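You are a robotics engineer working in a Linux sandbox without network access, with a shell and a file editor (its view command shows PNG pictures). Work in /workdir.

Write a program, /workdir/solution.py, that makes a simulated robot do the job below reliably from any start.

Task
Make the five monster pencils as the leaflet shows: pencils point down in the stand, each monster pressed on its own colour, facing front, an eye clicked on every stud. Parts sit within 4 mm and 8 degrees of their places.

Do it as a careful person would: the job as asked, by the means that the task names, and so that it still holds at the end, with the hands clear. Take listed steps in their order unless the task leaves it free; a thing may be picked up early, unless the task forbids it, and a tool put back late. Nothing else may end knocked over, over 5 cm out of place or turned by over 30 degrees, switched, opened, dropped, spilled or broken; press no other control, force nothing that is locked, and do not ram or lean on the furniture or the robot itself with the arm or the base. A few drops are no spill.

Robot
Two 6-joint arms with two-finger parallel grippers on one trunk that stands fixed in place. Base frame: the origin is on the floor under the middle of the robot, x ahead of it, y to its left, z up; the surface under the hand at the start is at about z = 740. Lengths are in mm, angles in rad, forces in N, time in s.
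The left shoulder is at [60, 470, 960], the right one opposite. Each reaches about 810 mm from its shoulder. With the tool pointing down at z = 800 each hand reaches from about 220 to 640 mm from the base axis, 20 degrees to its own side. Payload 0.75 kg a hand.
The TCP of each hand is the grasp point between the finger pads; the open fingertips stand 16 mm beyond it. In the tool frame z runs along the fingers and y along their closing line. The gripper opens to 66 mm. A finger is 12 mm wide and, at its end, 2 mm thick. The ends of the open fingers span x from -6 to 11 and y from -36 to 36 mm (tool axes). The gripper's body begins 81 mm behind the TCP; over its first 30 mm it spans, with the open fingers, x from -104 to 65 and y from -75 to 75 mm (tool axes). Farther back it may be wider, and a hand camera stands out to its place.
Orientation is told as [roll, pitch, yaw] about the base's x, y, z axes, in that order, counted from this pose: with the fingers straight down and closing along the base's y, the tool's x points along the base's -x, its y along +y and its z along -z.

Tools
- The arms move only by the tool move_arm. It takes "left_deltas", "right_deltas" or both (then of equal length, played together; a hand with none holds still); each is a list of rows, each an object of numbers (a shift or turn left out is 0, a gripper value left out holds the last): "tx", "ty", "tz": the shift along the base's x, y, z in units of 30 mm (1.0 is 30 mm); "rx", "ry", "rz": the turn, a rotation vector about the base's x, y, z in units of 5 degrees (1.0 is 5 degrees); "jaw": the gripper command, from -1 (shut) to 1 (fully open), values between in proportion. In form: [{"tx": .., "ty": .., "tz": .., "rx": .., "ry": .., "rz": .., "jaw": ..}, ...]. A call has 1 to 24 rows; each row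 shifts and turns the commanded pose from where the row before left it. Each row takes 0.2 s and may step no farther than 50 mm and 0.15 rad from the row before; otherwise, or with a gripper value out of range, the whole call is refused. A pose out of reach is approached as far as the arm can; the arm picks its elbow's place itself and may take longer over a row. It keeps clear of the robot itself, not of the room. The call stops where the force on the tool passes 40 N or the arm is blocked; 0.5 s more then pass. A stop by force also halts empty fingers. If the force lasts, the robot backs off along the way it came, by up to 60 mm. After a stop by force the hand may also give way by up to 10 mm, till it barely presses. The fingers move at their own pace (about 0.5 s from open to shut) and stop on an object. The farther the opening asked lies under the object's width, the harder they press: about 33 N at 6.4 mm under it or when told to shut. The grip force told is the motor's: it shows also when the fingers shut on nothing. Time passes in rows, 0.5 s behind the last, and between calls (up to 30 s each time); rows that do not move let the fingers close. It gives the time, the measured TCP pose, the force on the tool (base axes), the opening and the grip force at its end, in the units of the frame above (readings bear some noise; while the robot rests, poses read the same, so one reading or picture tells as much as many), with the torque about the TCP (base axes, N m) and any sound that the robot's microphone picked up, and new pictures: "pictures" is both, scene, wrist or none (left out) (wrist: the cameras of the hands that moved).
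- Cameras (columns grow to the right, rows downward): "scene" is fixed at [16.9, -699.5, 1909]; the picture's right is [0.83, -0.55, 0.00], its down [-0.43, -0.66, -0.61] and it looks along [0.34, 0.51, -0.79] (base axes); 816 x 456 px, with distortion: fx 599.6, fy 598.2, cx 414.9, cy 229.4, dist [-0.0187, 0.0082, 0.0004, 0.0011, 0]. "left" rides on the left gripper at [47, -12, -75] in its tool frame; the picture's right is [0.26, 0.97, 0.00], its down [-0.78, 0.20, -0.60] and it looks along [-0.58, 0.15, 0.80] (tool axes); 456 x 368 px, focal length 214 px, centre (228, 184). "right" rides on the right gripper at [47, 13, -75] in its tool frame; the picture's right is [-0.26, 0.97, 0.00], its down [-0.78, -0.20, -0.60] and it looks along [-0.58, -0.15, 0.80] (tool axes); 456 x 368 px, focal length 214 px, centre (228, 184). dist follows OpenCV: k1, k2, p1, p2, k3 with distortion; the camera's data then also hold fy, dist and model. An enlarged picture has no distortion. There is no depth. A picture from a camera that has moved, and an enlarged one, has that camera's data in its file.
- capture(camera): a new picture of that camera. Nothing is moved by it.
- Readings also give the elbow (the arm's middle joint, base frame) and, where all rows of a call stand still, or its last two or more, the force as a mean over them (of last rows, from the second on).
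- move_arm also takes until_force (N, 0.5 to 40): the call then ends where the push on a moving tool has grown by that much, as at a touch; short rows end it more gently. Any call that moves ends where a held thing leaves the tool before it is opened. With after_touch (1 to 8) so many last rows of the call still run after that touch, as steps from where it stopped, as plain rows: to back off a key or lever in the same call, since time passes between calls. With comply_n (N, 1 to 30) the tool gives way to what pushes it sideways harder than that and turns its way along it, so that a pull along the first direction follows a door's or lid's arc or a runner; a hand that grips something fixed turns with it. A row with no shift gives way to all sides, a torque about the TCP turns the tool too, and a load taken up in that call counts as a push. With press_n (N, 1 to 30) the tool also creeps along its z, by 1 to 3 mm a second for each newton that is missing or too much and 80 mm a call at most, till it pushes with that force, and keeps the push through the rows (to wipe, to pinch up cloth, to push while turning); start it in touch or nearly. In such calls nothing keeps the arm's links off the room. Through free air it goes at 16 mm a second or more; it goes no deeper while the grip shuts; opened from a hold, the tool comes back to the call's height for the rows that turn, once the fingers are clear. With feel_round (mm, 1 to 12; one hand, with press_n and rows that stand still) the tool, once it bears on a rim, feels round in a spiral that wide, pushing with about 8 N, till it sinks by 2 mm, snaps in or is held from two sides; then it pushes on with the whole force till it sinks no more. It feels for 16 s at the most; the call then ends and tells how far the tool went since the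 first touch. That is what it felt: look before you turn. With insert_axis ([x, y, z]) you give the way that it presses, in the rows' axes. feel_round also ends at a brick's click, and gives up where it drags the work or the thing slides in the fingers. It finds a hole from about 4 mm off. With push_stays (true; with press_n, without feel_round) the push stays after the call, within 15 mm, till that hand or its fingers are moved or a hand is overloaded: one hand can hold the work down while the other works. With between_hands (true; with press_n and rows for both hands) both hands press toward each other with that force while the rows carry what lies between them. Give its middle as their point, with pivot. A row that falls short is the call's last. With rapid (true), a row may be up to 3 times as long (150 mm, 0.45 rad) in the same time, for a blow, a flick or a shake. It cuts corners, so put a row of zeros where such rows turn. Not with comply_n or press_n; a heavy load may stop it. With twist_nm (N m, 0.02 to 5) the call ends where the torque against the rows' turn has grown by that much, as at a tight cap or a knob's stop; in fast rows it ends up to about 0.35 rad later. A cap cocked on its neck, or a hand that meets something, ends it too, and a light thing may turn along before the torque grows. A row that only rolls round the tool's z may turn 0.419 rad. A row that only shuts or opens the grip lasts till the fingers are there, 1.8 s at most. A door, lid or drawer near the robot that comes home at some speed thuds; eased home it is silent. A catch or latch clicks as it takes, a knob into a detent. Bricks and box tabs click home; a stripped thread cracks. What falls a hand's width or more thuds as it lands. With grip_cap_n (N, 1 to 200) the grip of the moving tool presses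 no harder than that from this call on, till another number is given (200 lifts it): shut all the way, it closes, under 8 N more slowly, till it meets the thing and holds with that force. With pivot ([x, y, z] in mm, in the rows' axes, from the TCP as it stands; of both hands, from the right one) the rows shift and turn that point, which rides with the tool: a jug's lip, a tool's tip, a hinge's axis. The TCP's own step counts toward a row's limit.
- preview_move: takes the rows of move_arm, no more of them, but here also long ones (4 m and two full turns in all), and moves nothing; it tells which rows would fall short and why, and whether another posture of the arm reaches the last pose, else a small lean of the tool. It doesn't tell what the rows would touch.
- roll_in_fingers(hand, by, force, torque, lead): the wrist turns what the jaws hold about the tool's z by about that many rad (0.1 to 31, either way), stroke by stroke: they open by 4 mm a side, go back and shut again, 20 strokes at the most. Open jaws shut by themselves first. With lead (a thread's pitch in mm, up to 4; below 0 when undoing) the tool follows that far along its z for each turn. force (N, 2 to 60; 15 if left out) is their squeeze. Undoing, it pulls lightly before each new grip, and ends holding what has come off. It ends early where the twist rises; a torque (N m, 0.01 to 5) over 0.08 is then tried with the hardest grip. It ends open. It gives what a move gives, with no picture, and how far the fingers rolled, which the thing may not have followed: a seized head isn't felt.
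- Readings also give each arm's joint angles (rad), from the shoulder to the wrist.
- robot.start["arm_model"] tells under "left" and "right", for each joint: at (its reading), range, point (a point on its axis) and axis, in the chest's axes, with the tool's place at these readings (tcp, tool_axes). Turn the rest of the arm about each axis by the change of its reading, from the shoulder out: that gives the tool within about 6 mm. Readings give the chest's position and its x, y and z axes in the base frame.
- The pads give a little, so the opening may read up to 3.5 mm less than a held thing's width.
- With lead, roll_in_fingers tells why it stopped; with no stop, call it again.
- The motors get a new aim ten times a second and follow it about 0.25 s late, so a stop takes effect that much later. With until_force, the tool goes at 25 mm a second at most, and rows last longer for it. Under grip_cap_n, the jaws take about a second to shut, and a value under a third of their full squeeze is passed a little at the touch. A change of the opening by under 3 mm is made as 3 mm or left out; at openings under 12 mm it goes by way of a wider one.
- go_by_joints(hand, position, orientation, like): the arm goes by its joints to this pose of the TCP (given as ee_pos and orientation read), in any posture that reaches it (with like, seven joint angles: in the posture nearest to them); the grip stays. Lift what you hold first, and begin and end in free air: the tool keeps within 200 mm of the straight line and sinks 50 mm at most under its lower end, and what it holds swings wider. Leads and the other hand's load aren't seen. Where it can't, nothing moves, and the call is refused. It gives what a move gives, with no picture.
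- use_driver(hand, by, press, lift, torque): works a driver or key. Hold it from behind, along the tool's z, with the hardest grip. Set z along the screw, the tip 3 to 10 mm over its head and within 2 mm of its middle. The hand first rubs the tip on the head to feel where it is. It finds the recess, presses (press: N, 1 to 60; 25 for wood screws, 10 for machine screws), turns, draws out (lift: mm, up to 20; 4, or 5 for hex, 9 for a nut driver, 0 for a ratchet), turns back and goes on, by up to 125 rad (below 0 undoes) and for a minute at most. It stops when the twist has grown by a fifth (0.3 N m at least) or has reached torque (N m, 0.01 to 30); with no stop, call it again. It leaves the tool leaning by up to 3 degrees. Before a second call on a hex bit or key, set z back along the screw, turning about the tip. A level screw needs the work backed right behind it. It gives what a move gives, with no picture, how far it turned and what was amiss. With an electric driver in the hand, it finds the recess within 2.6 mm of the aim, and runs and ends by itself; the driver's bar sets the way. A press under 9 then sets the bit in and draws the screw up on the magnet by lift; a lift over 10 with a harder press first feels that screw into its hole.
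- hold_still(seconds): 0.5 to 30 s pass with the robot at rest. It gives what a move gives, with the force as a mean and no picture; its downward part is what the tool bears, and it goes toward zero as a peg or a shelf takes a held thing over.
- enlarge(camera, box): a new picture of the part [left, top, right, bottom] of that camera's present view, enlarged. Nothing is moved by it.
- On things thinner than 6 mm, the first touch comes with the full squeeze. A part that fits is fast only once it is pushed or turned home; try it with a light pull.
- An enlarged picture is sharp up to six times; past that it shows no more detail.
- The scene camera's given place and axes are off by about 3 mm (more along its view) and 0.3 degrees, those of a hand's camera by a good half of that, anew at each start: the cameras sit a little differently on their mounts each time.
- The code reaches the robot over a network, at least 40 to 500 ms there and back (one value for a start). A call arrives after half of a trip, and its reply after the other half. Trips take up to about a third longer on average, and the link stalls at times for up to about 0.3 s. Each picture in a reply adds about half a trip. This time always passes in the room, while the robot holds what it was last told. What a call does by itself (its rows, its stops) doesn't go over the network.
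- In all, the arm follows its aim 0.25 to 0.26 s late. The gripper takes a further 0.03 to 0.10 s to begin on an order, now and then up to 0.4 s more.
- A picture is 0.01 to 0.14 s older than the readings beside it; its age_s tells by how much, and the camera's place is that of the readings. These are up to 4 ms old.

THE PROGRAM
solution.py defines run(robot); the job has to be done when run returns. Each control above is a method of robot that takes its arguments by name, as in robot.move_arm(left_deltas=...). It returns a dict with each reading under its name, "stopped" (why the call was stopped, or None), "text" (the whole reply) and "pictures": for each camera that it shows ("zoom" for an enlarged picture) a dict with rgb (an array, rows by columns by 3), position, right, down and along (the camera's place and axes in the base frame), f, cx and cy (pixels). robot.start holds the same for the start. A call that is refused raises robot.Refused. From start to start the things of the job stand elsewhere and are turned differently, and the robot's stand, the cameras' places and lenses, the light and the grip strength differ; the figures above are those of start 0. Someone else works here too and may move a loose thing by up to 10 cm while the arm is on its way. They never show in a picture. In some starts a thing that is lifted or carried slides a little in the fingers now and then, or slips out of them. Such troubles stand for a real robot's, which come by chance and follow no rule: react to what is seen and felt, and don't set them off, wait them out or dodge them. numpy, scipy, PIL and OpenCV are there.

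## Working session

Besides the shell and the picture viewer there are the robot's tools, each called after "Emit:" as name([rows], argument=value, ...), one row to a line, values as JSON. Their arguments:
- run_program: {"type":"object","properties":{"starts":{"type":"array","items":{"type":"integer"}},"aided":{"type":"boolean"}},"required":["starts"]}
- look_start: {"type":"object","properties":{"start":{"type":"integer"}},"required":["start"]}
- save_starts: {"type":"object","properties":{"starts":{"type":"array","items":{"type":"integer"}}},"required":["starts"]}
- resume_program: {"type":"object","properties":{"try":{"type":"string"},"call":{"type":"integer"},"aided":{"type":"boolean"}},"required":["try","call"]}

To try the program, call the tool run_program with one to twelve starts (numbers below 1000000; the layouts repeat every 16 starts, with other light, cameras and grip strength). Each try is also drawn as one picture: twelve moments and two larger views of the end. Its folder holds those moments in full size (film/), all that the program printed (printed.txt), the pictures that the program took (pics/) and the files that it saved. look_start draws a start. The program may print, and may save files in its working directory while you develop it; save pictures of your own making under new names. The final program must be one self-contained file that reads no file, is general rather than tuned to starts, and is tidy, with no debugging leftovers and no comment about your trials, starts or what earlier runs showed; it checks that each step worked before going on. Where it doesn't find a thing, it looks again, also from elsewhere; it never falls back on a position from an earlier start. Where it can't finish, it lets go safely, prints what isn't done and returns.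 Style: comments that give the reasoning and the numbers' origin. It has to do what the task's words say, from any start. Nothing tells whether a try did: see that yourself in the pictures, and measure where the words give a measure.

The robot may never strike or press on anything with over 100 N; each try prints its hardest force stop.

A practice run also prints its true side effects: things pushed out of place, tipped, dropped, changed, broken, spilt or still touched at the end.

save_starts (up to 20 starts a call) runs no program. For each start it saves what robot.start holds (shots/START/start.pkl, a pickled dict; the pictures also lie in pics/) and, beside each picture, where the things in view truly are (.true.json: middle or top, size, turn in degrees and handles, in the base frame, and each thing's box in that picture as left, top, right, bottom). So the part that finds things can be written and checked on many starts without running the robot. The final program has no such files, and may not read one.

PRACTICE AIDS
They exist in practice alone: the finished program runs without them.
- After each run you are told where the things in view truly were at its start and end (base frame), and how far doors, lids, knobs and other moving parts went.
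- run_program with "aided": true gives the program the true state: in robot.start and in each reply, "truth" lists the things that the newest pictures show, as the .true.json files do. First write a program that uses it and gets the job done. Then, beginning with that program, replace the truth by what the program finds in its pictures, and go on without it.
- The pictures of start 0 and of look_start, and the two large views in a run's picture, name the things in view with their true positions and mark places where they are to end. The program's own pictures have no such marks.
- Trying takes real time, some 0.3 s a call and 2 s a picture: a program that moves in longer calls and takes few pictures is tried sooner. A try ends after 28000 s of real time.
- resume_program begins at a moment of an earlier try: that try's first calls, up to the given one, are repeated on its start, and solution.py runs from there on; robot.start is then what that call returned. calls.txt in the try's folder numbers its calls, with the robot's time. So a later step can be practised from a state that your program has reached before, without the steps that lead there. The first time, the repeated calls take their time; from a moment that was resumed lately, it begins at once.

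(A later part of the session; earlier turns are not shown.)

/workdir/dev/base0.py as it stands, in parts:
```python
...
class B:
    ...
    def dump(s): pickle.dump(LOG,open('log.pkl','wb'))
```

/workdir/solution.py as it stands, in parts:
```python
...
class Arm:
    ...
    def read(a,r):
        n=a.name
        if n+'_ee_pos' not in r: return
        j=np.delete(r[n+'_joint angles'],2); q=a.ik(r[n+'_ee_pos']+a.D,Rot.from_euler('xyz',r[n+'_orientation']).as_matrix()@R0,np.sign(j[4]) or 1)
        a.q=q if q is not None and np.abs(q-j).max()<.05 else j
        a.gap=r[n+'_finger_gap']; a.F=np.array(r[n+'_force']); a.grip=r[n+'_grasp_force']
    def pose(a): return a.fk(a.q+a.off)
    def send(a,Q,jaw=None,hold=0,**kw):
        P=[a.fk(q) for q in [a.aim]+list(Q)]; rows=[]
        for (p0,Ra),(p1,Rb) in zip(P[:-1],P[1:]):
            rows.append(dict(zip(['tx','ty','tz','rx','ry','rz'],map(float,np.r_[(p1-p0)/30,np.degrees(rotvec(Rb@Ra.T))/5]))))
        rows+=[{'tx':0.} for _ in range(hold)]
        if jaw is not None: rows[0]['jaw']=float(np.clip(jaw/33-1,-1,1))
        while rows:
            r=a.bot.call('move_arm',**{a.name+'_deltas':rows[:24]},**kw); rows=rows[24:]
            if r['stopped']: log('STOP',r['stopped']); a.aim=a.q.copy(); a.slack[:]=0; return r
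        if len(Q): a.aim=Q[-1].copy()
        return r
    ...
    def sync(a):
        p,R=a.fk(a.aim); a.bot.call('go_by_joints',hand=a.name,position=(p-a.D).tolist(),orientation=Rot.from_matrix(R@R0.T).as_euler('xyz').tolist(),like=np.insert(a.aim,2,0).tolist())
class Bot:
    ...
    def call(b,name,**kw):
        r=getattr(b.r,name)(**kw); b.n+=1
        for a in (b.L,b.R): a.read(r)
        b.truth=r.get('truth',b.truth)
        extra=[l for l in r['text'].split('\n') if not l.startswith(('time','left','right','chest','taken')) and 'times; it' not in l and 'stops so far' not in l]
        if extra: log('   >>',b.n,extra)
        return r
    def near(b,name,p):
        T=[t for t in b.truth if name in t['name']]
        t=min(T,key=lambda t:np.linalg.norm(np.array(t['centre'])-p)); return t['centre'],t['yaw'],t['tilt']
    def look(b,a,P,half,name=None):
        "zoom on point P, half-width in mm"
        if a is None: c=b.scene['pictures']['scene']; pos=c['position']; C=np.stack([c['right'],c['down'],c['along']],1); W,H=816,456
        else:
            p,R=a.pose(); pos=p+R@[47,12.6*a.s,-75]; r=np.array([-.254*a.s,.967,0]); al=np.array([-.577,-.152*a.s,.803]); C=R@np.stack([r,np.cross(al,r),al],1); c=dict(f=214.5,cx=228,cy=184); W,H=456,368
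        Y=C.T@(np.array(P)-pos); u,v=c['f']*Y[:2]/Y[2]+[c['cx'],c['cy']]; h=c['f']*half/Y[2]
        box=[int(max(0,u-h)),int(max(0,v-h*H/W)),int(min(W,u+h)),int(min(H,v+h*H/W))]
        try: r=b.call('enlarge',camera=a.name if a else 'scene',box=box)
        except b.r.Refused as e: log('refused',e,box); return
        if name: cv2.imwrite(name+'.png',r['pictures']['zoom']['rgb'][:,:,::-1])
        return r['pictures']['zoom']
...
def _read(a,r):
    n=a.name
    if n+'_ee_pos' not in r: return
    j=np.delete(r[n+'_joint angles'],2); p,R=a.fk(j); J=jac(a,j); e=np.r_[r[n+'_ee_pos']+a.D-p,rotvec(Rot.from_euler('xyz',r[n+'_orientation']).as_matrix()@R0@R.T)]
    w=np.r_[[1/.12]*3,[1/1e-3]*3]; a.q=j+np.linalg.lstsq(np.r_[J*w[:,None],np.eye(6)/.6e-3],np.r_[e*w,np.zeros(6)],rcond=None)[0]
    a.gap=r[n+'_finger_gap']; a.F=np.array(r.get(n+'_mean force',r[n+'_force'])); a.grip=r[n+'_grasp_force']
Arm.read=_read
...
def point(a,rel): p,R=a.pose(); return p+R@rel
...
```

View /tmp/a.png

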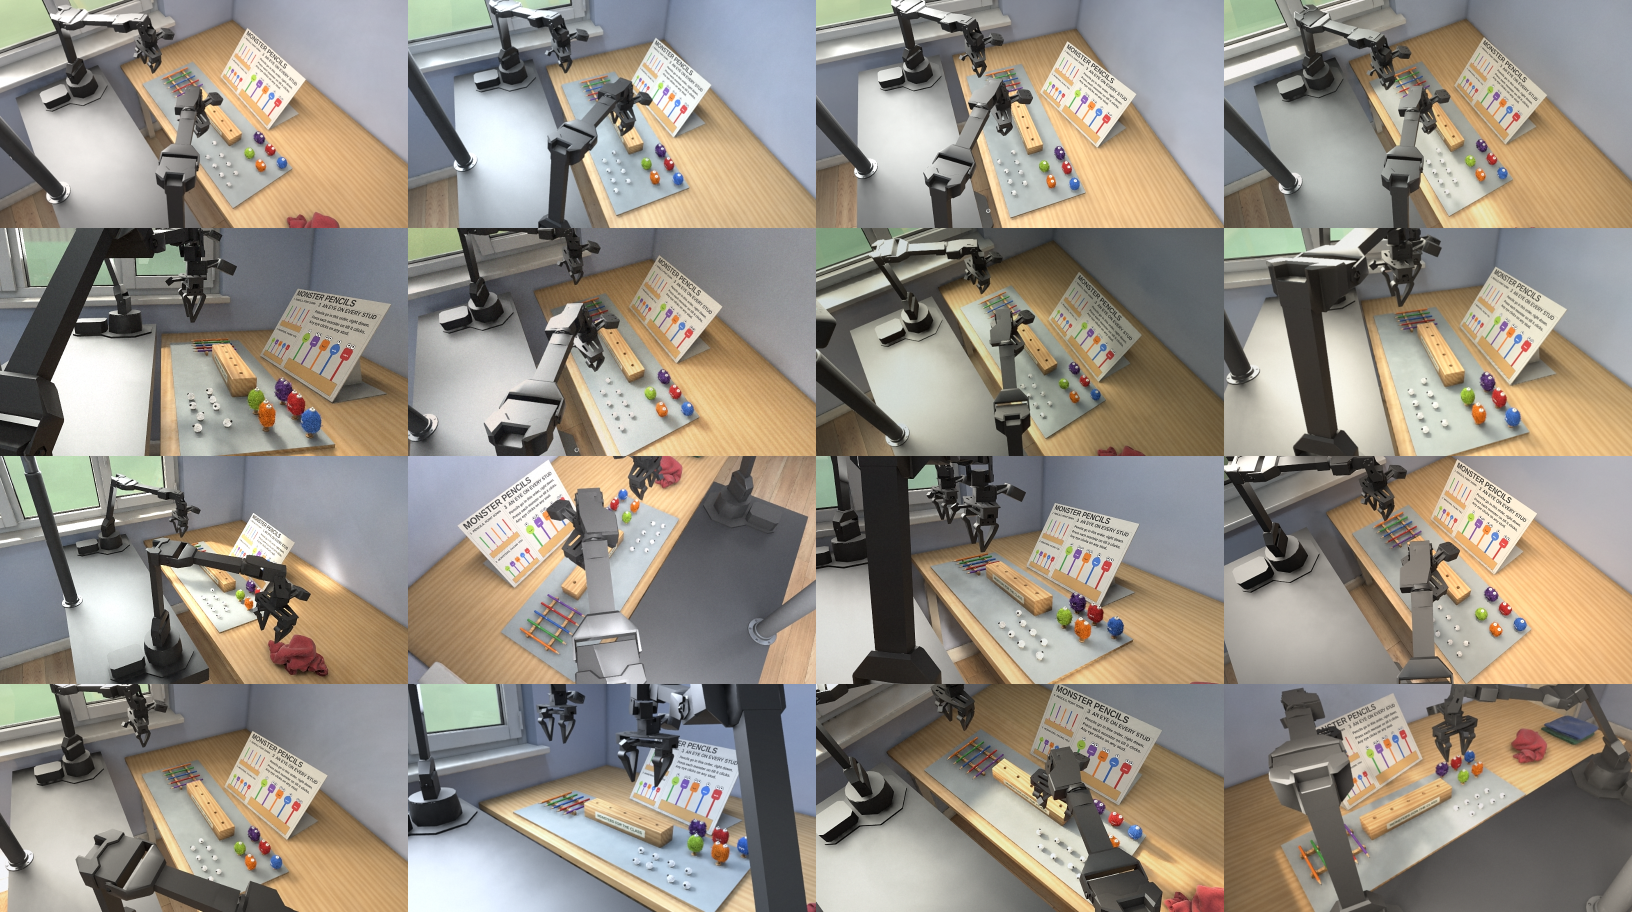

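```bash
mkdir -p /workdir/src; cd /workdir; cat > src/a_geo.py <<'E'
"""Make the five monster pencils: pencils into the stand, monsters onto them, eyes onto the studs.

Lengths are in mm, angles in rad unless a name or comment says degrees, all in the base frame.
"""
import itertools

import cv2
import numpy as np
from scipy.spatial.transform import Rotation
import pickle, time, os  #dev
np.set_printoptions(suppress=True, precision=1, linewidth=200)  #dev
OUT = open(os.environ.get('LOGF', 'o.txt'), 'w', buffering=1)  #dev
def log(*a): print(*[round(float(x), 2) if isinstance(x, (float, np.floating)) else x for x in a], file=OUT)  #dev

# ---------------------------------------------------------------- geometry

UP = np.array([0., 0., 1.])
DOWNWARD = np.diag([-1., 1., -1.])      # the tool's axes where its orientation reads [0, 0, 0]
norm = np.linalg.norm


class Trouble(Exception):
    """A step could not be done as planned; the message says what was seen."""


def unit(v):
    return v / norm(v, axis=-1, keepdims=True)


def turn(axis, angle):
    """Rotation about base axis 0, 1 or 2; an array of angles gives an array of matrices."""
    i, j = (axis + 1) % 3, (axis + 2) % 3
    R = np.zeros(np.shape(angle) + (3, 3))
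    R[..., axis, axis] = 1
    R[..., i, i] = R[..., j, j] = np.cos(angle)
    R[..., j, i] = np.sin(angle)
    R[..., i, j] = -np.sin(angle)
    return R


def rotation(vector):
    return Rotation.from_rotvec(vector).as_matrix()


def turn_between(R0, R1):
    """Rotation vector, in base axes, that takes R0 to R1."""
    return Rotation.from_matrix(R1 @ np.swapaxes(R0, -1, -2)).as_rotvec()


def tool(azimuth, tilt, roll=0):
    """Tool axes, from degrees: the fingers lean `tilt` from straight down toward `azimuth`.

    With roll 0 they close level and the hand's camera is on the underside.
    """
    a, t, r = (np.radians(x) for x in (azimuth, tilt, roll))
    return turn(2, a) @ turn(1, -t) @ DOWNWARD @ turn(2, r)


def heading(v):
    return np.arctan2(v[..., 1], v[..., 0])


def wrap(angle):
    return (angle + np.pi) % (2 * np.pi) - np.pi


def combinations(*values):
    """Every combination of the given values, as one flat array for each argument."""
    return [g.ravel() for g in np.meshgrid(*values, indexing='ij')]


def solid(centre, half=(0, 0, 0), radius=0., axes=np.eye(3)):
    """A box of the given half sizes, grown by `radius`: so also a ball or a rod."""
    return np.r_[centre, half, radius, axes.ravel()]


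def rod(a, b, radius):
    z = unit(b - a)
    x = unit(np.cross(z, [0.36, 0.48, 0.8]))
    return solid((a + b) / 2, (0, 0, norm(b - a) / 2), radius, np.stack([x, np.cross(z, x), z], 1))


def distance(points, solids):
    """How far each point is from the nearest of the solids; below zero inside one."""
    best = np.full(points.shape[:-1], np.inf)
    for s in solids:
        beyond = np.abs((points - s[:3]) @ s[7:].reshape(3, 3)) - s[3:6]
        d = np.sqrt((np.maximum(beyond, 0) ** 2).sum(-1)) + np.minimum(beyond.max(-1), 0) - s[6]
        best = np.minimum(best, d)
    return best


E
cat > src/b_arm.py <<'E'
# ---------------------------------------------------------------- the arms

# Link lengths and joint ranges are those of robot.start["arm_model"], less its idle third joint.
# The wrist's pitch is kept above 0.25: at zero two axes line up and rows stall.
UPPER_ARM = np.array([59.55, 0., 300.])
FOREARM, HAND = 300., 199.7
LOWEST = np.array([-3.0, -1.75, 0.3, -2.98, 0.25, -2.98])
HIGHEST = np.array([3.0, 1.17, 2.95, 2.98, 2.1, 2.98])
# Measured on the joints: how far an aim has to reverse before the joint follows (friction),
# how far a joint hangs under its aim, and how far it gives for each N mm of load.
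PLAY = np.array([5, 34, 12, 7, 7, 7]) * 1e-3
SAG = np.array([0, 16, 5, 0, 2, 0]) * 1e-3
GIVE = np.array([4, 5, 1.5, 17, 3.5, 40]) * 1e-6
OPEN = 66.
PARKED = np.array([0.25, -0.5, 2.1, 0., 1.3, 0.2])      # drawn back, high over its own side


def hand_balls(side, gap):
    """Balls (x, y, z, radius in tool axes) that fill the hand at an opening.

    A finger is a wedge, 17 wide and 2.5 thick at its end and 58 by 20 at its root. Behind the
    fingers come their rail, the motor, the camera on one side and its counterweight on the other.
    """
    balls = []
    for z, across, finger in itertools.product((16, 12, 7, 0, -9, -21, -36, -54), (-1, 0, 1), (-1, 1)):
        back = 17 - z
        radius = 1.25 + 0.128 * back
        balls.append((2.5 - 0.035 * back + across * (8.5 + 0.3 * back - radius),
                      finger * (gap / 2 + 1.25 + 0.238 * back), z, radius))
    balls += [(x, y, -84, 13) for x in (-6, 18) for y in np.linspace(-63, 63, 8)]
    balls += [(-3, 0, z, 40) for z in (-125, -160, -200)]
    balls += [(53, 15 * side, -81, 17), (38, 12 * side, -95, 16), (-82, 0, -105, 30), (-50, 0, -120, 22)]
    return np.array(balls, float)


class Arm:
    """One arm: its kinematics, what it must keep clear of, and its moves.

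    `q` are the true joint angles (the readings plus the calibrated offsets). The tool
    move_arm takes shifts of a commanded pose; `aim` is that pose, kept as joint readings.
    """

    def __init__(self, rig, name):
        self.rig, self.name = rig, name
        self.side = 1 if name == 'right' else -1
        self.shoulder = np.array([60., -470. * self.side, 960.])
        self.offset = np.zeros(6)
        self.slack = np.zeros(6)        # which end of its play each joint lies at
        self.load = np.zeros((0, 4))    # balls round the held thing, in tool axes
        self.reading = None
        start = rig.robot.start
        self.read(start)
        self.aim = self.reading.copy()
        p, R = self.pose()
        camera = (start.get('pictures') or {}).get(name) or rig.robot.capture(camera=name)['pictures'][name]  #dev
        #final camera = start['pictures'][name]
        axes = Rotation.from_matrix(np.stack([camera[k] for k in ('right', 'down', 'along')], 1)).as_matrix()
        self.mount = R.T @ (camera['position'] - p), R.T @ axes
        self.lens = camera['f'], np.array([camera['cx'], camera['cy']]), np.array(camera['rgb'].shape[1::-1])

    # -- kinematics

    def chain(self, q):
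        """Elbow, wrist, TCP and tool axes for one set of joint angles or an array of them."""
        waist = turn(2, self.side * q[..., 0])
        elbow = self.shoulder + waist @ turn(1, q[..., 1]) @ UPPER_ARM
        forearm = waist @ turn(1, q[..., 1] + q[..., 2])
        wrist = elbow + FOREARM * forearm[..., 2]
        R = forearm @ turn(2, self.side * q[..., 3]) @ turn(1, q[..., 4]) @ turn(2, self.side * q[..., 5])
        return elbow, wrist, wrist + HAND * R[..., 2], R

    def joints(self, p, R):
        """Joint angles for tool poses, elbow up and wrist pitched forward; NaN out of reach."""
        w = p - HAND * R[..., 2] - self.shoulder
        upper, crank = norm(UPPER_ARM), np.arctan2(UPPER_ARM[0], UPPER_ARM[2])
        bend = np.arccos(np.clip(((w * w).sum(-1) - upper ** 2 - FOREARM ** 2) / (2 * upper * FOREARM), -1, 1))
        lean = (np.arctan2(norm(w[..., :2], axis=-1), w[..., 2])
                - np.arctan2(FOREARM * np.sin(bend), upper + FOREARM * np.cos(bend)))
        M = np.swapaxes(turn(2, heading(w)) @ turn(1, lean + bend), -1, -2) @ R
        q = np.stack([self.side * heading(w), lean - crank, bend + crank,
                      self.side * np.arctan2(M[..., 1, 2], M[..., 0, 2]), np.arccos(np.clip(M[..., 2, 2], -1, 1)),
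                      self.side * np.arctan2(M[..., 2, 1], -M[..., 2, 0])], -1)
        return np.where(((q > LOWEST) & (q < HIGHEST)).all(-1, keepdims=True), q, np.nan)

    def jacobian(self, q, point=np.zeros(3)):
        """Shift of a point of the tool (three rows) and its turn (three more) for each joint."""
        _, _, p, R = self.chain(np.r_[[q], q + 1e-5 * np.eye(6)])
        p = p + R @ point
        return np.c_[p[1:] - p[0], turn_between(R[0], R[1:])].T / 1e-5

    @property
    def q(self):
        return self.reading + self.offset

    def pose(self):
        return self.chain(self.q)[2:]

    def where(self, point):
        p, R = self.pose()
        return p + R @ point

    def local(self, point):
        p, R = self.pose()
        return R.T @ (point - p)

    def read(self, reply):
        """Take over a reply. The joint readings are coarse (1.5 mrad), so the told pose refines them."""
        q = np.delete(reply[self.name + '_joint angles'], 2)
        _, _, p, R = self.chain(q)
        told = Rotation.from_euler('xyz', reply[self.name + '_orientation']).as_matrix() @ DOWNWARD
        weight = 1 / np.repeat([0.12, 1e-3, 6e-4], [3, 3, 6])
        miss = np.r_[reply[self.name + '_ee_pos'] - p, turn_between(R, told), np.zeros(6)]
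        q = q + np.linalg.lstsq(np.r_[self.jacobian(q), np.eye(6)] * weight[:, None], miss * weight, rcond=None)[0]
        if self.reading is not None:    # a joint that creeps toward its aim uses up its slack
            self.slack = np.clip(self.slack - (q - self.reading), -PLAY / 2, PLAY / 2)
        self.reading = q
        self.gap = reply[self.name + '_finger_gap']
        self.force = np.array(reply.get(self.name + '_mean force', reply[self.name + '_force']))

    # -- keeping clear

    def solids(self, q=None):
        """This arm as an obstacle for the other one."""
        elbow, wrist, p, R = self.chain(self.q if q is None else q)
        half = self.gap / 2
        return ([rod(self.shoulder, elbow, 55), rod(elbow, wrist, 48), rod(wrist, p - 125 * R[:, 2], 42),
                 solid(p + R @ [6, 0, -84], (24, 75, 12), 0, R),
                 solid(p + R @ [0, 0, -50], (24, half + 22, 22), 3, R),
                 solid(p + R @ [2, 0, -18], (15, half + 12, 12), 2, R),
                 solid(p + R @ [2, 0, 5], (9, half + 5, 11), 1, R)]
                + [solid(p + R @ b[:3], radius=b[3]) for b in np.r_[hand_balls(self.side, 0)[-4:], self.load]])

    def clearance(self, q, solids, gap=None, load=None):
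        """Least distance of hand, forearm and load from the solids; -inf for a pose out of reach."""
        q = np.atleast_2d(q)
        clear = np.full(len(q), -np.inf)
        reached = ~np.isnan(q[:, 0])
        elbow, wrist, p, R = self.chain(q[reached])
        balls = np.r_[hand_balls(self.side, self.gap if gap is None else gap), self.load if load is None else load]
        forearm = elbow[:, None] + np.linspace(0, 0.85, 6)[:, None] * (wrist - elbow)[:, None]
        points = np.concatenate([p[:, None] + balls[:, :3] @ np.swapaxes(R, 1, 2), forearm], 1)
        clear[reached] = (distance(points, solids) - np.r_[balls[:, 3], np.full(6, 45)]).min(1)
        return clear

    def obstacles(self, without=()):
        return self.rig.world.solids(without) + self.rig.other(self).solids()

    def between(self, q0, q1, step):
        """Joint angles from q0 (left out) to q1, so close that no part of the hand moves over `step`."""
        lever = np.array([650, 650, 480, 220, 220, 130])
        n = int(norm((q1 - q0) * lever) / step) + 1
        return q0 + (q1 - q0) * np.arange(1, n + 1)[:, None] / n

    def route(self, goal, solids):
        """Corners of a clear way in joint space: straight, or by random poses above the two ends."""
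        ends = np.array([self.q, goal])
        at_ends = self.clearance(ends, solids)
        tcp = self.chain(ends)[2]

        def clear(q0, q1):
            # 22 mm covers the arm's lag and sag; next to an end the room there has to do
            way = self.between(q0, q1, 14)
            from_ends = norm(self.chain(way)[2][:, None] - tcp, axis=2)
            wanted = np.minimum((at_ends - 2 + 0.1 * from_ends).min(1), 22)
            return (self.clearance(way, solids) > wanted).all()

        if clear(*ends):
            return [goal]
        rng = np.random.default_rng(self.rig.calls)
        trees = [[[ends[0]]], [[ends[1]]]]
        for attempt in range(600):
            k = attempt % 2
            branch = trees[k][rng.integers(len(trees[k]))] if attempt > 30 else trees[k][0]
            _, _, p, R = self.chain(branch[-1])
            via = self.joints(p + rng.uniform([-120, -50, -10], [10, 50, 140]), rotation(rng.normal(0, 0.12, 3)) @ R)
            if np.isnan(via[0]) or attempt % 5 == 4:
                via = branch[-1] + rng.uniform(0.1, 0.7, 6) * (PARKED - branch[-1])
            if not clear(branch[-1], via):
                continue
            trees[k].append(branch + [via])
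            for far in trees[1 - k][:1] + trees[1 - k][1:][-3:]:
                if clear(via, far[-1]):
                    corners = trees[k][-1] + far[::-1]
                    return (corners[::-1] if k else corners)[1:]
        raise Trouble('no clear way for the %s arm' % self.name)

    # -- moving

    def send(self, aims, hold=0, jaw=None, **options):
        """Play joint aims as rows, then `hold` still rows. Gives the last reply."""
        _, _, p, R = self.chain(np.array([self.aim, *aims]))
        rows = []
        if len(aims):
            steps = np.c_[np.diff(p, axis=0) / 30, np.degrees(turn_between(R[:-1], R[1:])) / 5]
            rows = [dict(zip(('tx', 'ty', 'tz', 'rx', 'ry', 'rz'), step)) for step in steps.tolist()]
        rows += [{'tx': 0.} for _ in range(hold)]
        if jaw is not None:
            rows[0]['jaw'] = float(np.clip(2 * jaw / OPEN - 1, -1, 1))
        for first in range(0, len(rows), 24):
            reply = self.rig.call('move_arm', **{self.name + '_deltas': rows[first:first + 24]}, **options)
            if reply['stopped']:        # the robot then takes the measured pose as the commanded one
                self.aim, self.slack = self.reading.copy(), np.zeros(6)
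                raise Trouble('the %s arm was stopped: %s' % (self.name, reply['stopped']))
        if len(aims):
            self.aim = aims[-1].copy()
        return reply

    def follow(self, way, step, anew=False, **options):
        """Go through true joint angles. Each aim leads its joint by half the play, so none lags.

        A short move keeps the sag that the arm has now; a long one (`anew`) starts from the usual.
        """
        hang = -SAG if anew else self.aim - self.reading - self.slack
        slack, last, aims = self.slack, self.q, [self.aim]
        for q, size in zip(way, np.broadcast_to(step, len(way))):
            slack, last = np.clip(slack + 6 * (q - last), -PLAY / 2, PLAY / 2), q
            aims += list(self.between(aims[-1], q - self.offset + hang + slack, min(size, 28)))
        reply = self.send(aims[1:], **options)
        self.slack = slack
        return reply

    def travel(self, goal, without=(), **options):
        """Go to joint angles by a clear way, slowly where things are near."""
        solids = self.obstacles(without)
        corners = [self.q] + self.route(goal, solids)
        way = np.concatenate([self.between(a, b, 24) for a, b in zip(corners, corners[1:])])
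        room = self.clearance(way, solids)
        log('  travel', self.name, self.chain(goal)[2], len(corners) - 2, 'room', room.min())  #dev
        return self.follow(way, np.clip(0.6 * room, 8, 28), anew=True, **options)

    def straight(self, p, R):
        """Joint angles along a straight line of the tool, about every 5 mm."""
        p0, R0 = self.pose()
        swing = turn_between(R0, R)
        share = np.linspace(0, 1, int(max(norm(p - p0) / 5, norm(swing) / 0.03)) + 2)[1:, None]
        return self.joints(p0 + share * (p - p0), rotation(share * swing) @ R0)

    def slide(self, p, R=None, step=10, **options):
        """Move the tool straight to a pose, `step` mm a row."""
        way = self.straight(p, self.pose()[1] if R is None else R)
        if np.isnan(way).any() or np.abs(np.diff(np.r_[[self.q], way], axis=0)).max() > 0.4:
            raise Trouble('the %s arm cannot go straight there' % self.name)
        stride = max(1, int(step / 8))
        return self.follow(way[::-stride][::-1], 1.6 * step, **options)

    def settle(self, point, target, R, within=(0.4, 0.4, 1.2, 0.02, 0.02, 0.03), tries=10):
        """Bring a point of the tool to a target by the readings. Gives the miss that is left.

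        A joint that has to reverse first crosses its play, which is uncertain; so each try
        uses the set of joints that promises the least miss, that uncertainty counted in.
        """
        within = np.array(within)
        for attempt in range(tries + 1):
            miss = np.r_[target - self.where(point), turn_between(self.pose()[1], R)]
            if (np.abs(miss) < within).all() or attempt == tries:
                log('   settle', self.name, attempt, miss[:3], np.degrees(miss[3:]))  #dev
                return miss[:3]
            J, wanted = self.jacobian(self.q, point) / within[:, None], miss / within
            used = np.array(list(itertools.product((0., 1.), repeat=6))[1:])
            Js = J * used[:, None]
            moves = np.linalg.solve(np.swapaxes(Js, 1, 2) @ Js + 100 * np.eye(6), (wanted @ Js)[..., None])[..., 0]
            cross = (np.sign(moves) * PLAY / 2 - self.slack) * used
            doubt = norm(J, axis=0) * (0.12 * np.abs(cross) + 0.15 * np.abs(moves))
            best = np.argmin(((moves @ J.T - wanted) ** 2 + doubt ** 2).sum(1))
            change, before, slack = moves[best] + 0.7 * cross[best], self.reading, self.slack
            self.send(self.between(self.aim, self.aim + change, 20), hold=1)
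            went = self.reading - before
            self.slack = np.where((np.abs(went) > 2e-3) & (went * change > 0), np.sign(change) * PLAY / 2,
                                  np.clip(slack + change - went, -PLAY / 2, PLAY / 2))

    def fingers(self, gap, **options):
        return self.send([], hold=4, jaw=gap, **options)

    def park(self):
        if norm(self.q - PARKED) > 0.2:
            self.travel(PARKED)

    # -- its camera

    def view(self, picture):
        p, R = self.pose()
        return View(picture, p + R @ self.mount[0], R @ self.mount[1])

    def look(self):
        """The whole picture, taken at rest."""
        return self.rig.kept(self.view(self.send([], hold=1, pictures='wrist')['pictures'][self.name]))  #dev
        #final return self.view(self.send([], hold=1, pictures='wrist')['pictures'][self.name])

    def zoom(self, point, half):
        """An enlarged picture of all within `half` mm of a point."""
        p, R = self.pose()
        f, middle, size = self.lens
        seen = (point - p - R @ self.mount[0]) @ R @ self.mount[1]
        at = f * seen[:2] / max(seen[2], 1) + middle
        if (at < 0).any() or (at > size).any():
            raise Trouble('the %s camera does not face the thing' % self.name)
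        # off the axis the picture is stretched; six times enlarged is as sharp as it gets
        scale = np.clip(2 * f * half * norm(seen) / seen[2] ** 2 / size[1], 1 / 6, 1)
        corner = np.clip(at - size * scale / 2, 0, size * (1 - scale))
        box = np.r_[corner, corner + size * scale].round().astype(int).tolist()
        return self.rig.kept(self.view(self.rig.call('enlarge', camera=self.name, box=box)['pictures']['zoom']))  #dev
        #final return self.view(self.rig.call('enlarge', camera=self.name, box=box)['pictures']['zoom'])


class View:
    """A picture with the calibrated place and axes (right, down, along) of its camera."""

    def __init__(self, picture, place, axes):
        self.rgb, self.place, self.axes = picture['rgb'], place, axes
        self.f, self.middle = picture['f'], np.array([picture['cx'], picture['cy']])

    def project(self, points):
        seen = (points - self.place) @ self.axes
        return self.f * seen[..., :2] / np.maximum(seen[..., 2:], 1e-3) + self.middle

    def rays(self, pixels):
        flat = (np.asarray(pixels) - self.middle) / self.f
        return unit(np.concatenate([flat, np.ones_like(flat[..., :1])], -1) @ self.axes.T)

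    def sample(self, points, image=None):
        """The picture (or one made from it) at a 2D array of points; zero outside it."""
        at = np.clip(self.project(points) - 0.5, -9, 9999).astype(np.float32)
        return cv2.remap(self.rgb if image is None else image, at[..., 0], at[..., 1], cv2.INTER_LINEAR)


class Rig:
    """The robot's two arms and the world that they work in."""

    def __init__(self, robot, world):
        self.robot, self.world, self.calls = robot, world, 0
        self.truth, self.nviews, self.tag = robot.start.get('truth'), 0, ''  #dev
        self.arms = Arm(self, 'left'), Arm(self, 'right')

    def other(self, arm):
        return self.arms[arm is self.arms[0]]

    def call(self, name, **arguments):
        reply = getattr(self.robot, name)(**arguments)
        self.calls += 1
        self.truth = reply.get('truth', self.truth)  #dev
        for line in reply['text'].split('\n'):  #dev
            if not line.startswith(('time', 'left', 'right', 'chest', 'taken', 'stops so')) and 'times; it' not in line: log('    >>', self.calls, line)  #dev
        if 'left_joint angles' in reply:
            for arm in self.arms:
                arm.read(reply)
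        return reply

    def kept(self, view):  #dev
        self.nviews += 1; view.n = self.nviews; view.truth = self.truth; view.tag = self.tag  #dev
        with open('views.pkl', 'ab') as f: pickle.dump({**view.__dict__, 'call': self.calls}, f)  #dev
        return view  #dev


E
cat > src/t_cal.py <<'E'
class World:
    def solids(self, without=()):
        return [solid([600, 0, 330], (400, 1500, 500)), solid([-285, 0, 333], (500, 1500, 500))]

SURVEY = [(330, -290, 940, 0, 0, 0), (400, -330, 930, 40, 5, 0), (330, -80, 950, 0, 5, 0), (440, -130, 960, 40, -12, 0),
          (330, -300, 1050, 35, 30, 0), (500, -300, 940, 55, 50, 0), (500, -80, 1000, 5, 45, 0), (420, 30, 920, -10, 60, 0),
          (370, -170, 910, 10, 65, 0), (450, -150, 1000, 20, 45, 70), (470, -170, 990, 20, 45, -70), (520, 70, 960, 35, 55, 0)]
def run(robot):
    rig = Rig(robot, World()); D = []
    for arm in rig.arms: arm.park()
    for arm in rig.arms:
        for x, y, z, az, tilt, roll in SURVEY:
            q = arm.joints(np.array([x, y * arm.side + 50, z]), tool(az * arm.side, tilt, roll * arm.side))
            arm.travel(q, hold=1); v = arm.look(); D.append((arm.name, arm.reading.copy(), v.rgb, arm.mount, arm.lens, rig.truth))
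            log(arm.name, (arm.q - q) * 1e3, arm.pose()[0] - arm.chain(q)[2])
        arm.park()
    pickle.dump(D, open('D.pkl', 'wb'))
E
cat > build.py <<'E'
"""python3 build.py [final] [extra files...]: join src/[a-s]_*.py (+ extras) into solution.py"""
import sys,glob,re
final='final' in sys.argv; extra=[a for a in sys.argv[1:] if a!='final']
files=sorted(glob.glob('/workdir/src/[a-s]_*.py'))+['/workdir/src/'+e for e in extra]
out=[]
for f in files:
    for l in open(f):
        if l.rstrip().endswith('#dev'):
            if not final: out.append(l)
        elif l.lstrip().startswith('#final '):
            if final: out.append(l.replace('#final ',''))
        else: out.append(l)
s=''.join(out)
if final: s=re.sub(r'\n{4,}','\n\n\n',s).rstrip()+'\n'
open('/workdir/solution.py','w').write(s)
E
python3 build.py t_cal.py; cat > dev/fake.py <<'E'
"""A kinematic stand-in for the robot, to catch errors offline."""
import os,sys,pickle; os.environ['LOGF']='/tmp/o.txt'; os.chdir('/tmp'); exec(open('/workdir/solution.py').read())
class Fake:
    class Refused(Exception): pass
    def __init__(s,n=0): s.start=pickle.load(open(f'/workdir/shots/{n}/start.pkl','rb')); s.rig=None; s.rows=0
    def move_arm(s,**k):
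        r=dict(s.start); r['text']='time'; r['stopped']=None
        for a in s.rig.arms:
            if not hasattr(a,'cmd'): a.cmd=list(a.chain(a.aim)[2:]); a.g=66
            for row in k.get(a.name+'_deltas',[]):
                d=np.array([row.get(x,0) for x in('tx','ty','tz')])*30; w=np.radians(np.array([row.get(x,0) for x in('rx','ry','rz')])*5); s.rows+=1
                assert norm(d)<50 and norm(w)<.15,(d,w)
                a.cmd=[a.cmd[0]+d,rotation(w)@a.cmd[1]]
                if 'jaw' in row: a.g=(row['jaw']+1)*33
            q=a.joints(*a.cmd); assert not np.isnan(q[0]),a.cmd
            r[a.name+'_joint angles']=np.insert(q,2,0); r[a.name+'_ee_pos']=a.cmd[0]; r[a.name+'_orientation']=Rotation.from_matrix(a.cmd[1]@DOWNWARD.T).as_euler('xyz'); r[a.name+'_finger_gap']=a.g
        return r
_i=Rig.__init__
def _init(self,robot,world): _i(self,robot,world); robot.rig=self
Rig.__init__=_init
if __name__=='__main__':
    for n in (0,8,15): f=Fake(n); t=time.time(); run(f); print(n,f.rows,f.rig.calls,time.time()-t)
E
python3 dev/fake.py; tail -30 /tmp/o.txt
```

```text
  travel left [ 308.1  406.6 1049.2] 0 room 175.04
  travel right [ 308.1 -406.6 1049.2] 0 room 139.7
  travel left [330. 340. 940.] 0 room 92.62
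left [ 2.5  1.   1.   3.5 -5.5  3.5] [ 0.1 -1.6 -0.6]
  travel left [400. 380. 930.] 0 room 81.82
left [ -2.5   1.  -11.    3.5  -5.5  -3.5] [ 4.6 -0.8  2.9]
  travel left [330. 130. 950.] 0 room 85.59
left [  2.5   1.  -11.   -3.5   1.5   3.5] [ 1.4 -2.5  2.9]
  travel left [440. 180. 960.] 0 room 105.12
left [ -2.5   1.  -11.    3.5   1.5  -3.5] [ 1.9 -0.8  2.4]
  travel left [ 330.  350. 1050.] 0 room 119.2
left [ -2.5 -33.    1.    3.5  -5.5  -3.5] [-2.1  1.   9.9]
  travel left [500. 350. 940.] 0 room 90.76
left [ -2.5   1.  -11.    3.5  -5.5  -3.5] [4.7 1.7 3.4]
  travel left [ 500.  130. 1000.] 0 room 63.8
left [  2.5   1.  -11.   -3.5   1.5   3.5] [ 1.1 -2.5  4. ]
  travel left [420.  20. 920.] 0 room 67.6
left [  2.5   1.  -11.   -3.5   1.5   3.5] [ 0.1 -3.   3.5]
  travel left [370. 220. 910.] 0 room 49.2
left [ -2.5 -33.    1.   -3.5  -5.5   3.5] [ 0.8 -1.2 11.5]
  travel left [ 450.  200. 1000.] 0 room 63.04
left [ -2.5 -33.  -11.    3.5  -5.5  -3.5] [ 1.5 -0.8 20.6]
  travel left [470. 220. 990.] 0 room 122.0Traceback (most recent call last):
  File "/workdir/dev/fake.py", line 22, in <module>
    for n in (0,8,15): f=Fake(n); t=time.time(); run(f); print(n,f.rows,f.rig.calls,time.time()-t)
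                                                 ~~~^^^
  File "<string>", line 456, in run
  File "<string>", line 320, in travel
  File "<string>", line 309, in follow
  File "<string>", line 291, in send
  File "<string>", line 427, in call
  File "/workdir/dev/fake.py", line 12, in move_arm
    assert norm(d)<50 and norm(w)<.15,(d,w)
           ^^^^^^^^^^^^^^^^^^^^^^^^^^
AssertionError: (array([2.2, 1.1, 4.9]), array([ 0.1, -0.1, -0.1]))
```

```bash
cd /workdir && ls && ls src dev && cat build.py && cat src/a_geo.py
```

```text
build.py
dev
pics
runs
shots
solution.py
src
start0
dev:
ba.py
base0.py
comp.py
fake.py
fit.py
hand.py
kin0.py
lib1.py
lib2.py
meas.py
sfm.py
show.py
t1.py
t2.py
t3.py
t4.py
t5.py
t6.py
t7.py
t8.py
t9.py
u.py
vis1.py

src:
a_geo.py
b_arm.py
t_cal.py
"""python3 build.py [final] [extra files...]: join src/[a-s]_*.py (+ extras) into solution.py"""
import sys,glob,re
final='final' in sys.argv; extra=[a for a in sys.argv[1:] if a!='final']
files=sorted(glob.glob('/workdir/src/[a-s]_*.py'))+['/workdir/src/'+e for e in extra]
out=[]
for f in files:
    for l in open(f):
        if l.rstrip().endswith('#dev'):
            if not final: out.append(l)
        elif l.lstrip().startswith('#final '):
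            if final: out.append(l.replace('#final ',''))
        else: out.append(l)
s=''.join(out)
if final: s=re.sub(r'\n{4,}','\n\n\n',s).rstrip()+'\n'
open('/workdir/solution.py','w').write(s)
"""Make the five monster pencils: pencils into the stand, monsters onto them, eyes onto the studs.

Lengths are in mm, angles in rad unless a name or comment says degrees, all in the base frame.
"""
import itertools

import cv2
import numpy as np
from scipy.spatial.transform import Rotation
import pickle, time, os  #dev
np.set_printoptions(suppress=True, precision=1, linewidth=200)  #dev
OUT = open(os.environ.get('LOGF', 'o.txt'), 'w', buffering=1)  #dev
def log(*a): print(*[round(float(x), 2) if isinstance(x, (float, np.floating)) else x for x in a], file=OUT)  #dev

# ---------------------------------------------------------------- geometry

UP = np.array([0., 0., 1.])
DOWNWARD = np.diag([-1., 1., -1.])      # the tool's axes where its orientation reads [0, 0, 0]
norm = np.linalg.norm


class Trouble(Exception):
    """A step could not be done as planned; the message says what was seen."""


def unit(v):
    return v / norm(v, axis=-1, keepdims=True)


def turn(axis, angle):
    """Rotation about base axis 0, 1 or 2; an array of angles gives an array of matrices."""
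    i, j = (axis + 1) % 3, (axis + 2) % 3
    R = np.zeros(np.shape(angle) + (3, 3))
    R[..., axis, axis] = 1
    R[..., i, i] = R[..., j, j] = np.cos(angle)
    R[..., j, i] = np.sin(angle)
    R[..., i, j] = -np.sin(angle)
    return R


def rotation(vector):
    return Rotation.from_rotvec(vector).as_matrix()


def turn_between(R0, R1):
    """Rotation vector, in base axes, that takes R0 to R1."""
    return Rotation.from_matrix(R1 @ np.swapaxes(R0, -1, -2)).as_rotvec()


def tool(azimuth, tilt, roll=0):
    """Tool axes, from degrees: the fingers lean `tilt` from straight down toward `azimuth`.

    With roll 0 they close level and the hand's camera is on the underside.
    """
    a, t, r = (np.radians(x) for x in (azimuth, tilt, roll))
    return turn(2, a) @ turn(1, -t) @ DOWNWARD @ turn(2, r)


def heading(v):
    return np.arctan2(v[..., 1], v[..., 0])


def wrap(angle):
    return (angle + np.pi) % (2 * np.pi) - np.pi


def combinations(*values):
    """Every combination of the given values, as one flat array for each argument."""
    return [g.ravel() for g in np.meshgrid(*values, indexing='ij')]


def solid(centre, half=(0, 0, 0), radius=0., axes=np.eye(3)):
    """A box of the given half sizes, grown by `radius`: so also a ball or a rod."""
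    return np.r_[centre, half, radius, axes.ravel()]


def rod(a, b, radius):
    z = unit(b - a)
    x = unit(np.cross(z, [0.36, 0.48, 0.8]))
    return solid((a + b) / 2, (0, 0, norm(b - a) / 2), radius, np.stack([x, np.cross(z, x), z], 1))


def distance(points, solids):
    """How far each point is from the nearest of the solids; below zero inside one."""
    best = np.full(points.shape[:-1], np.inf)
    for s in solids:
        beyond = np.abs((points - s[:3]) @ s[7:].reshape(3, 3)) - s[3:6]
        d = np.sqrt((np.maximum(beyond, 0) ** 2).sum(-1)) + np.minimum(beyond.max(-1), 0) - s[6]
        best = np.minimum(best, d)
    return best
```

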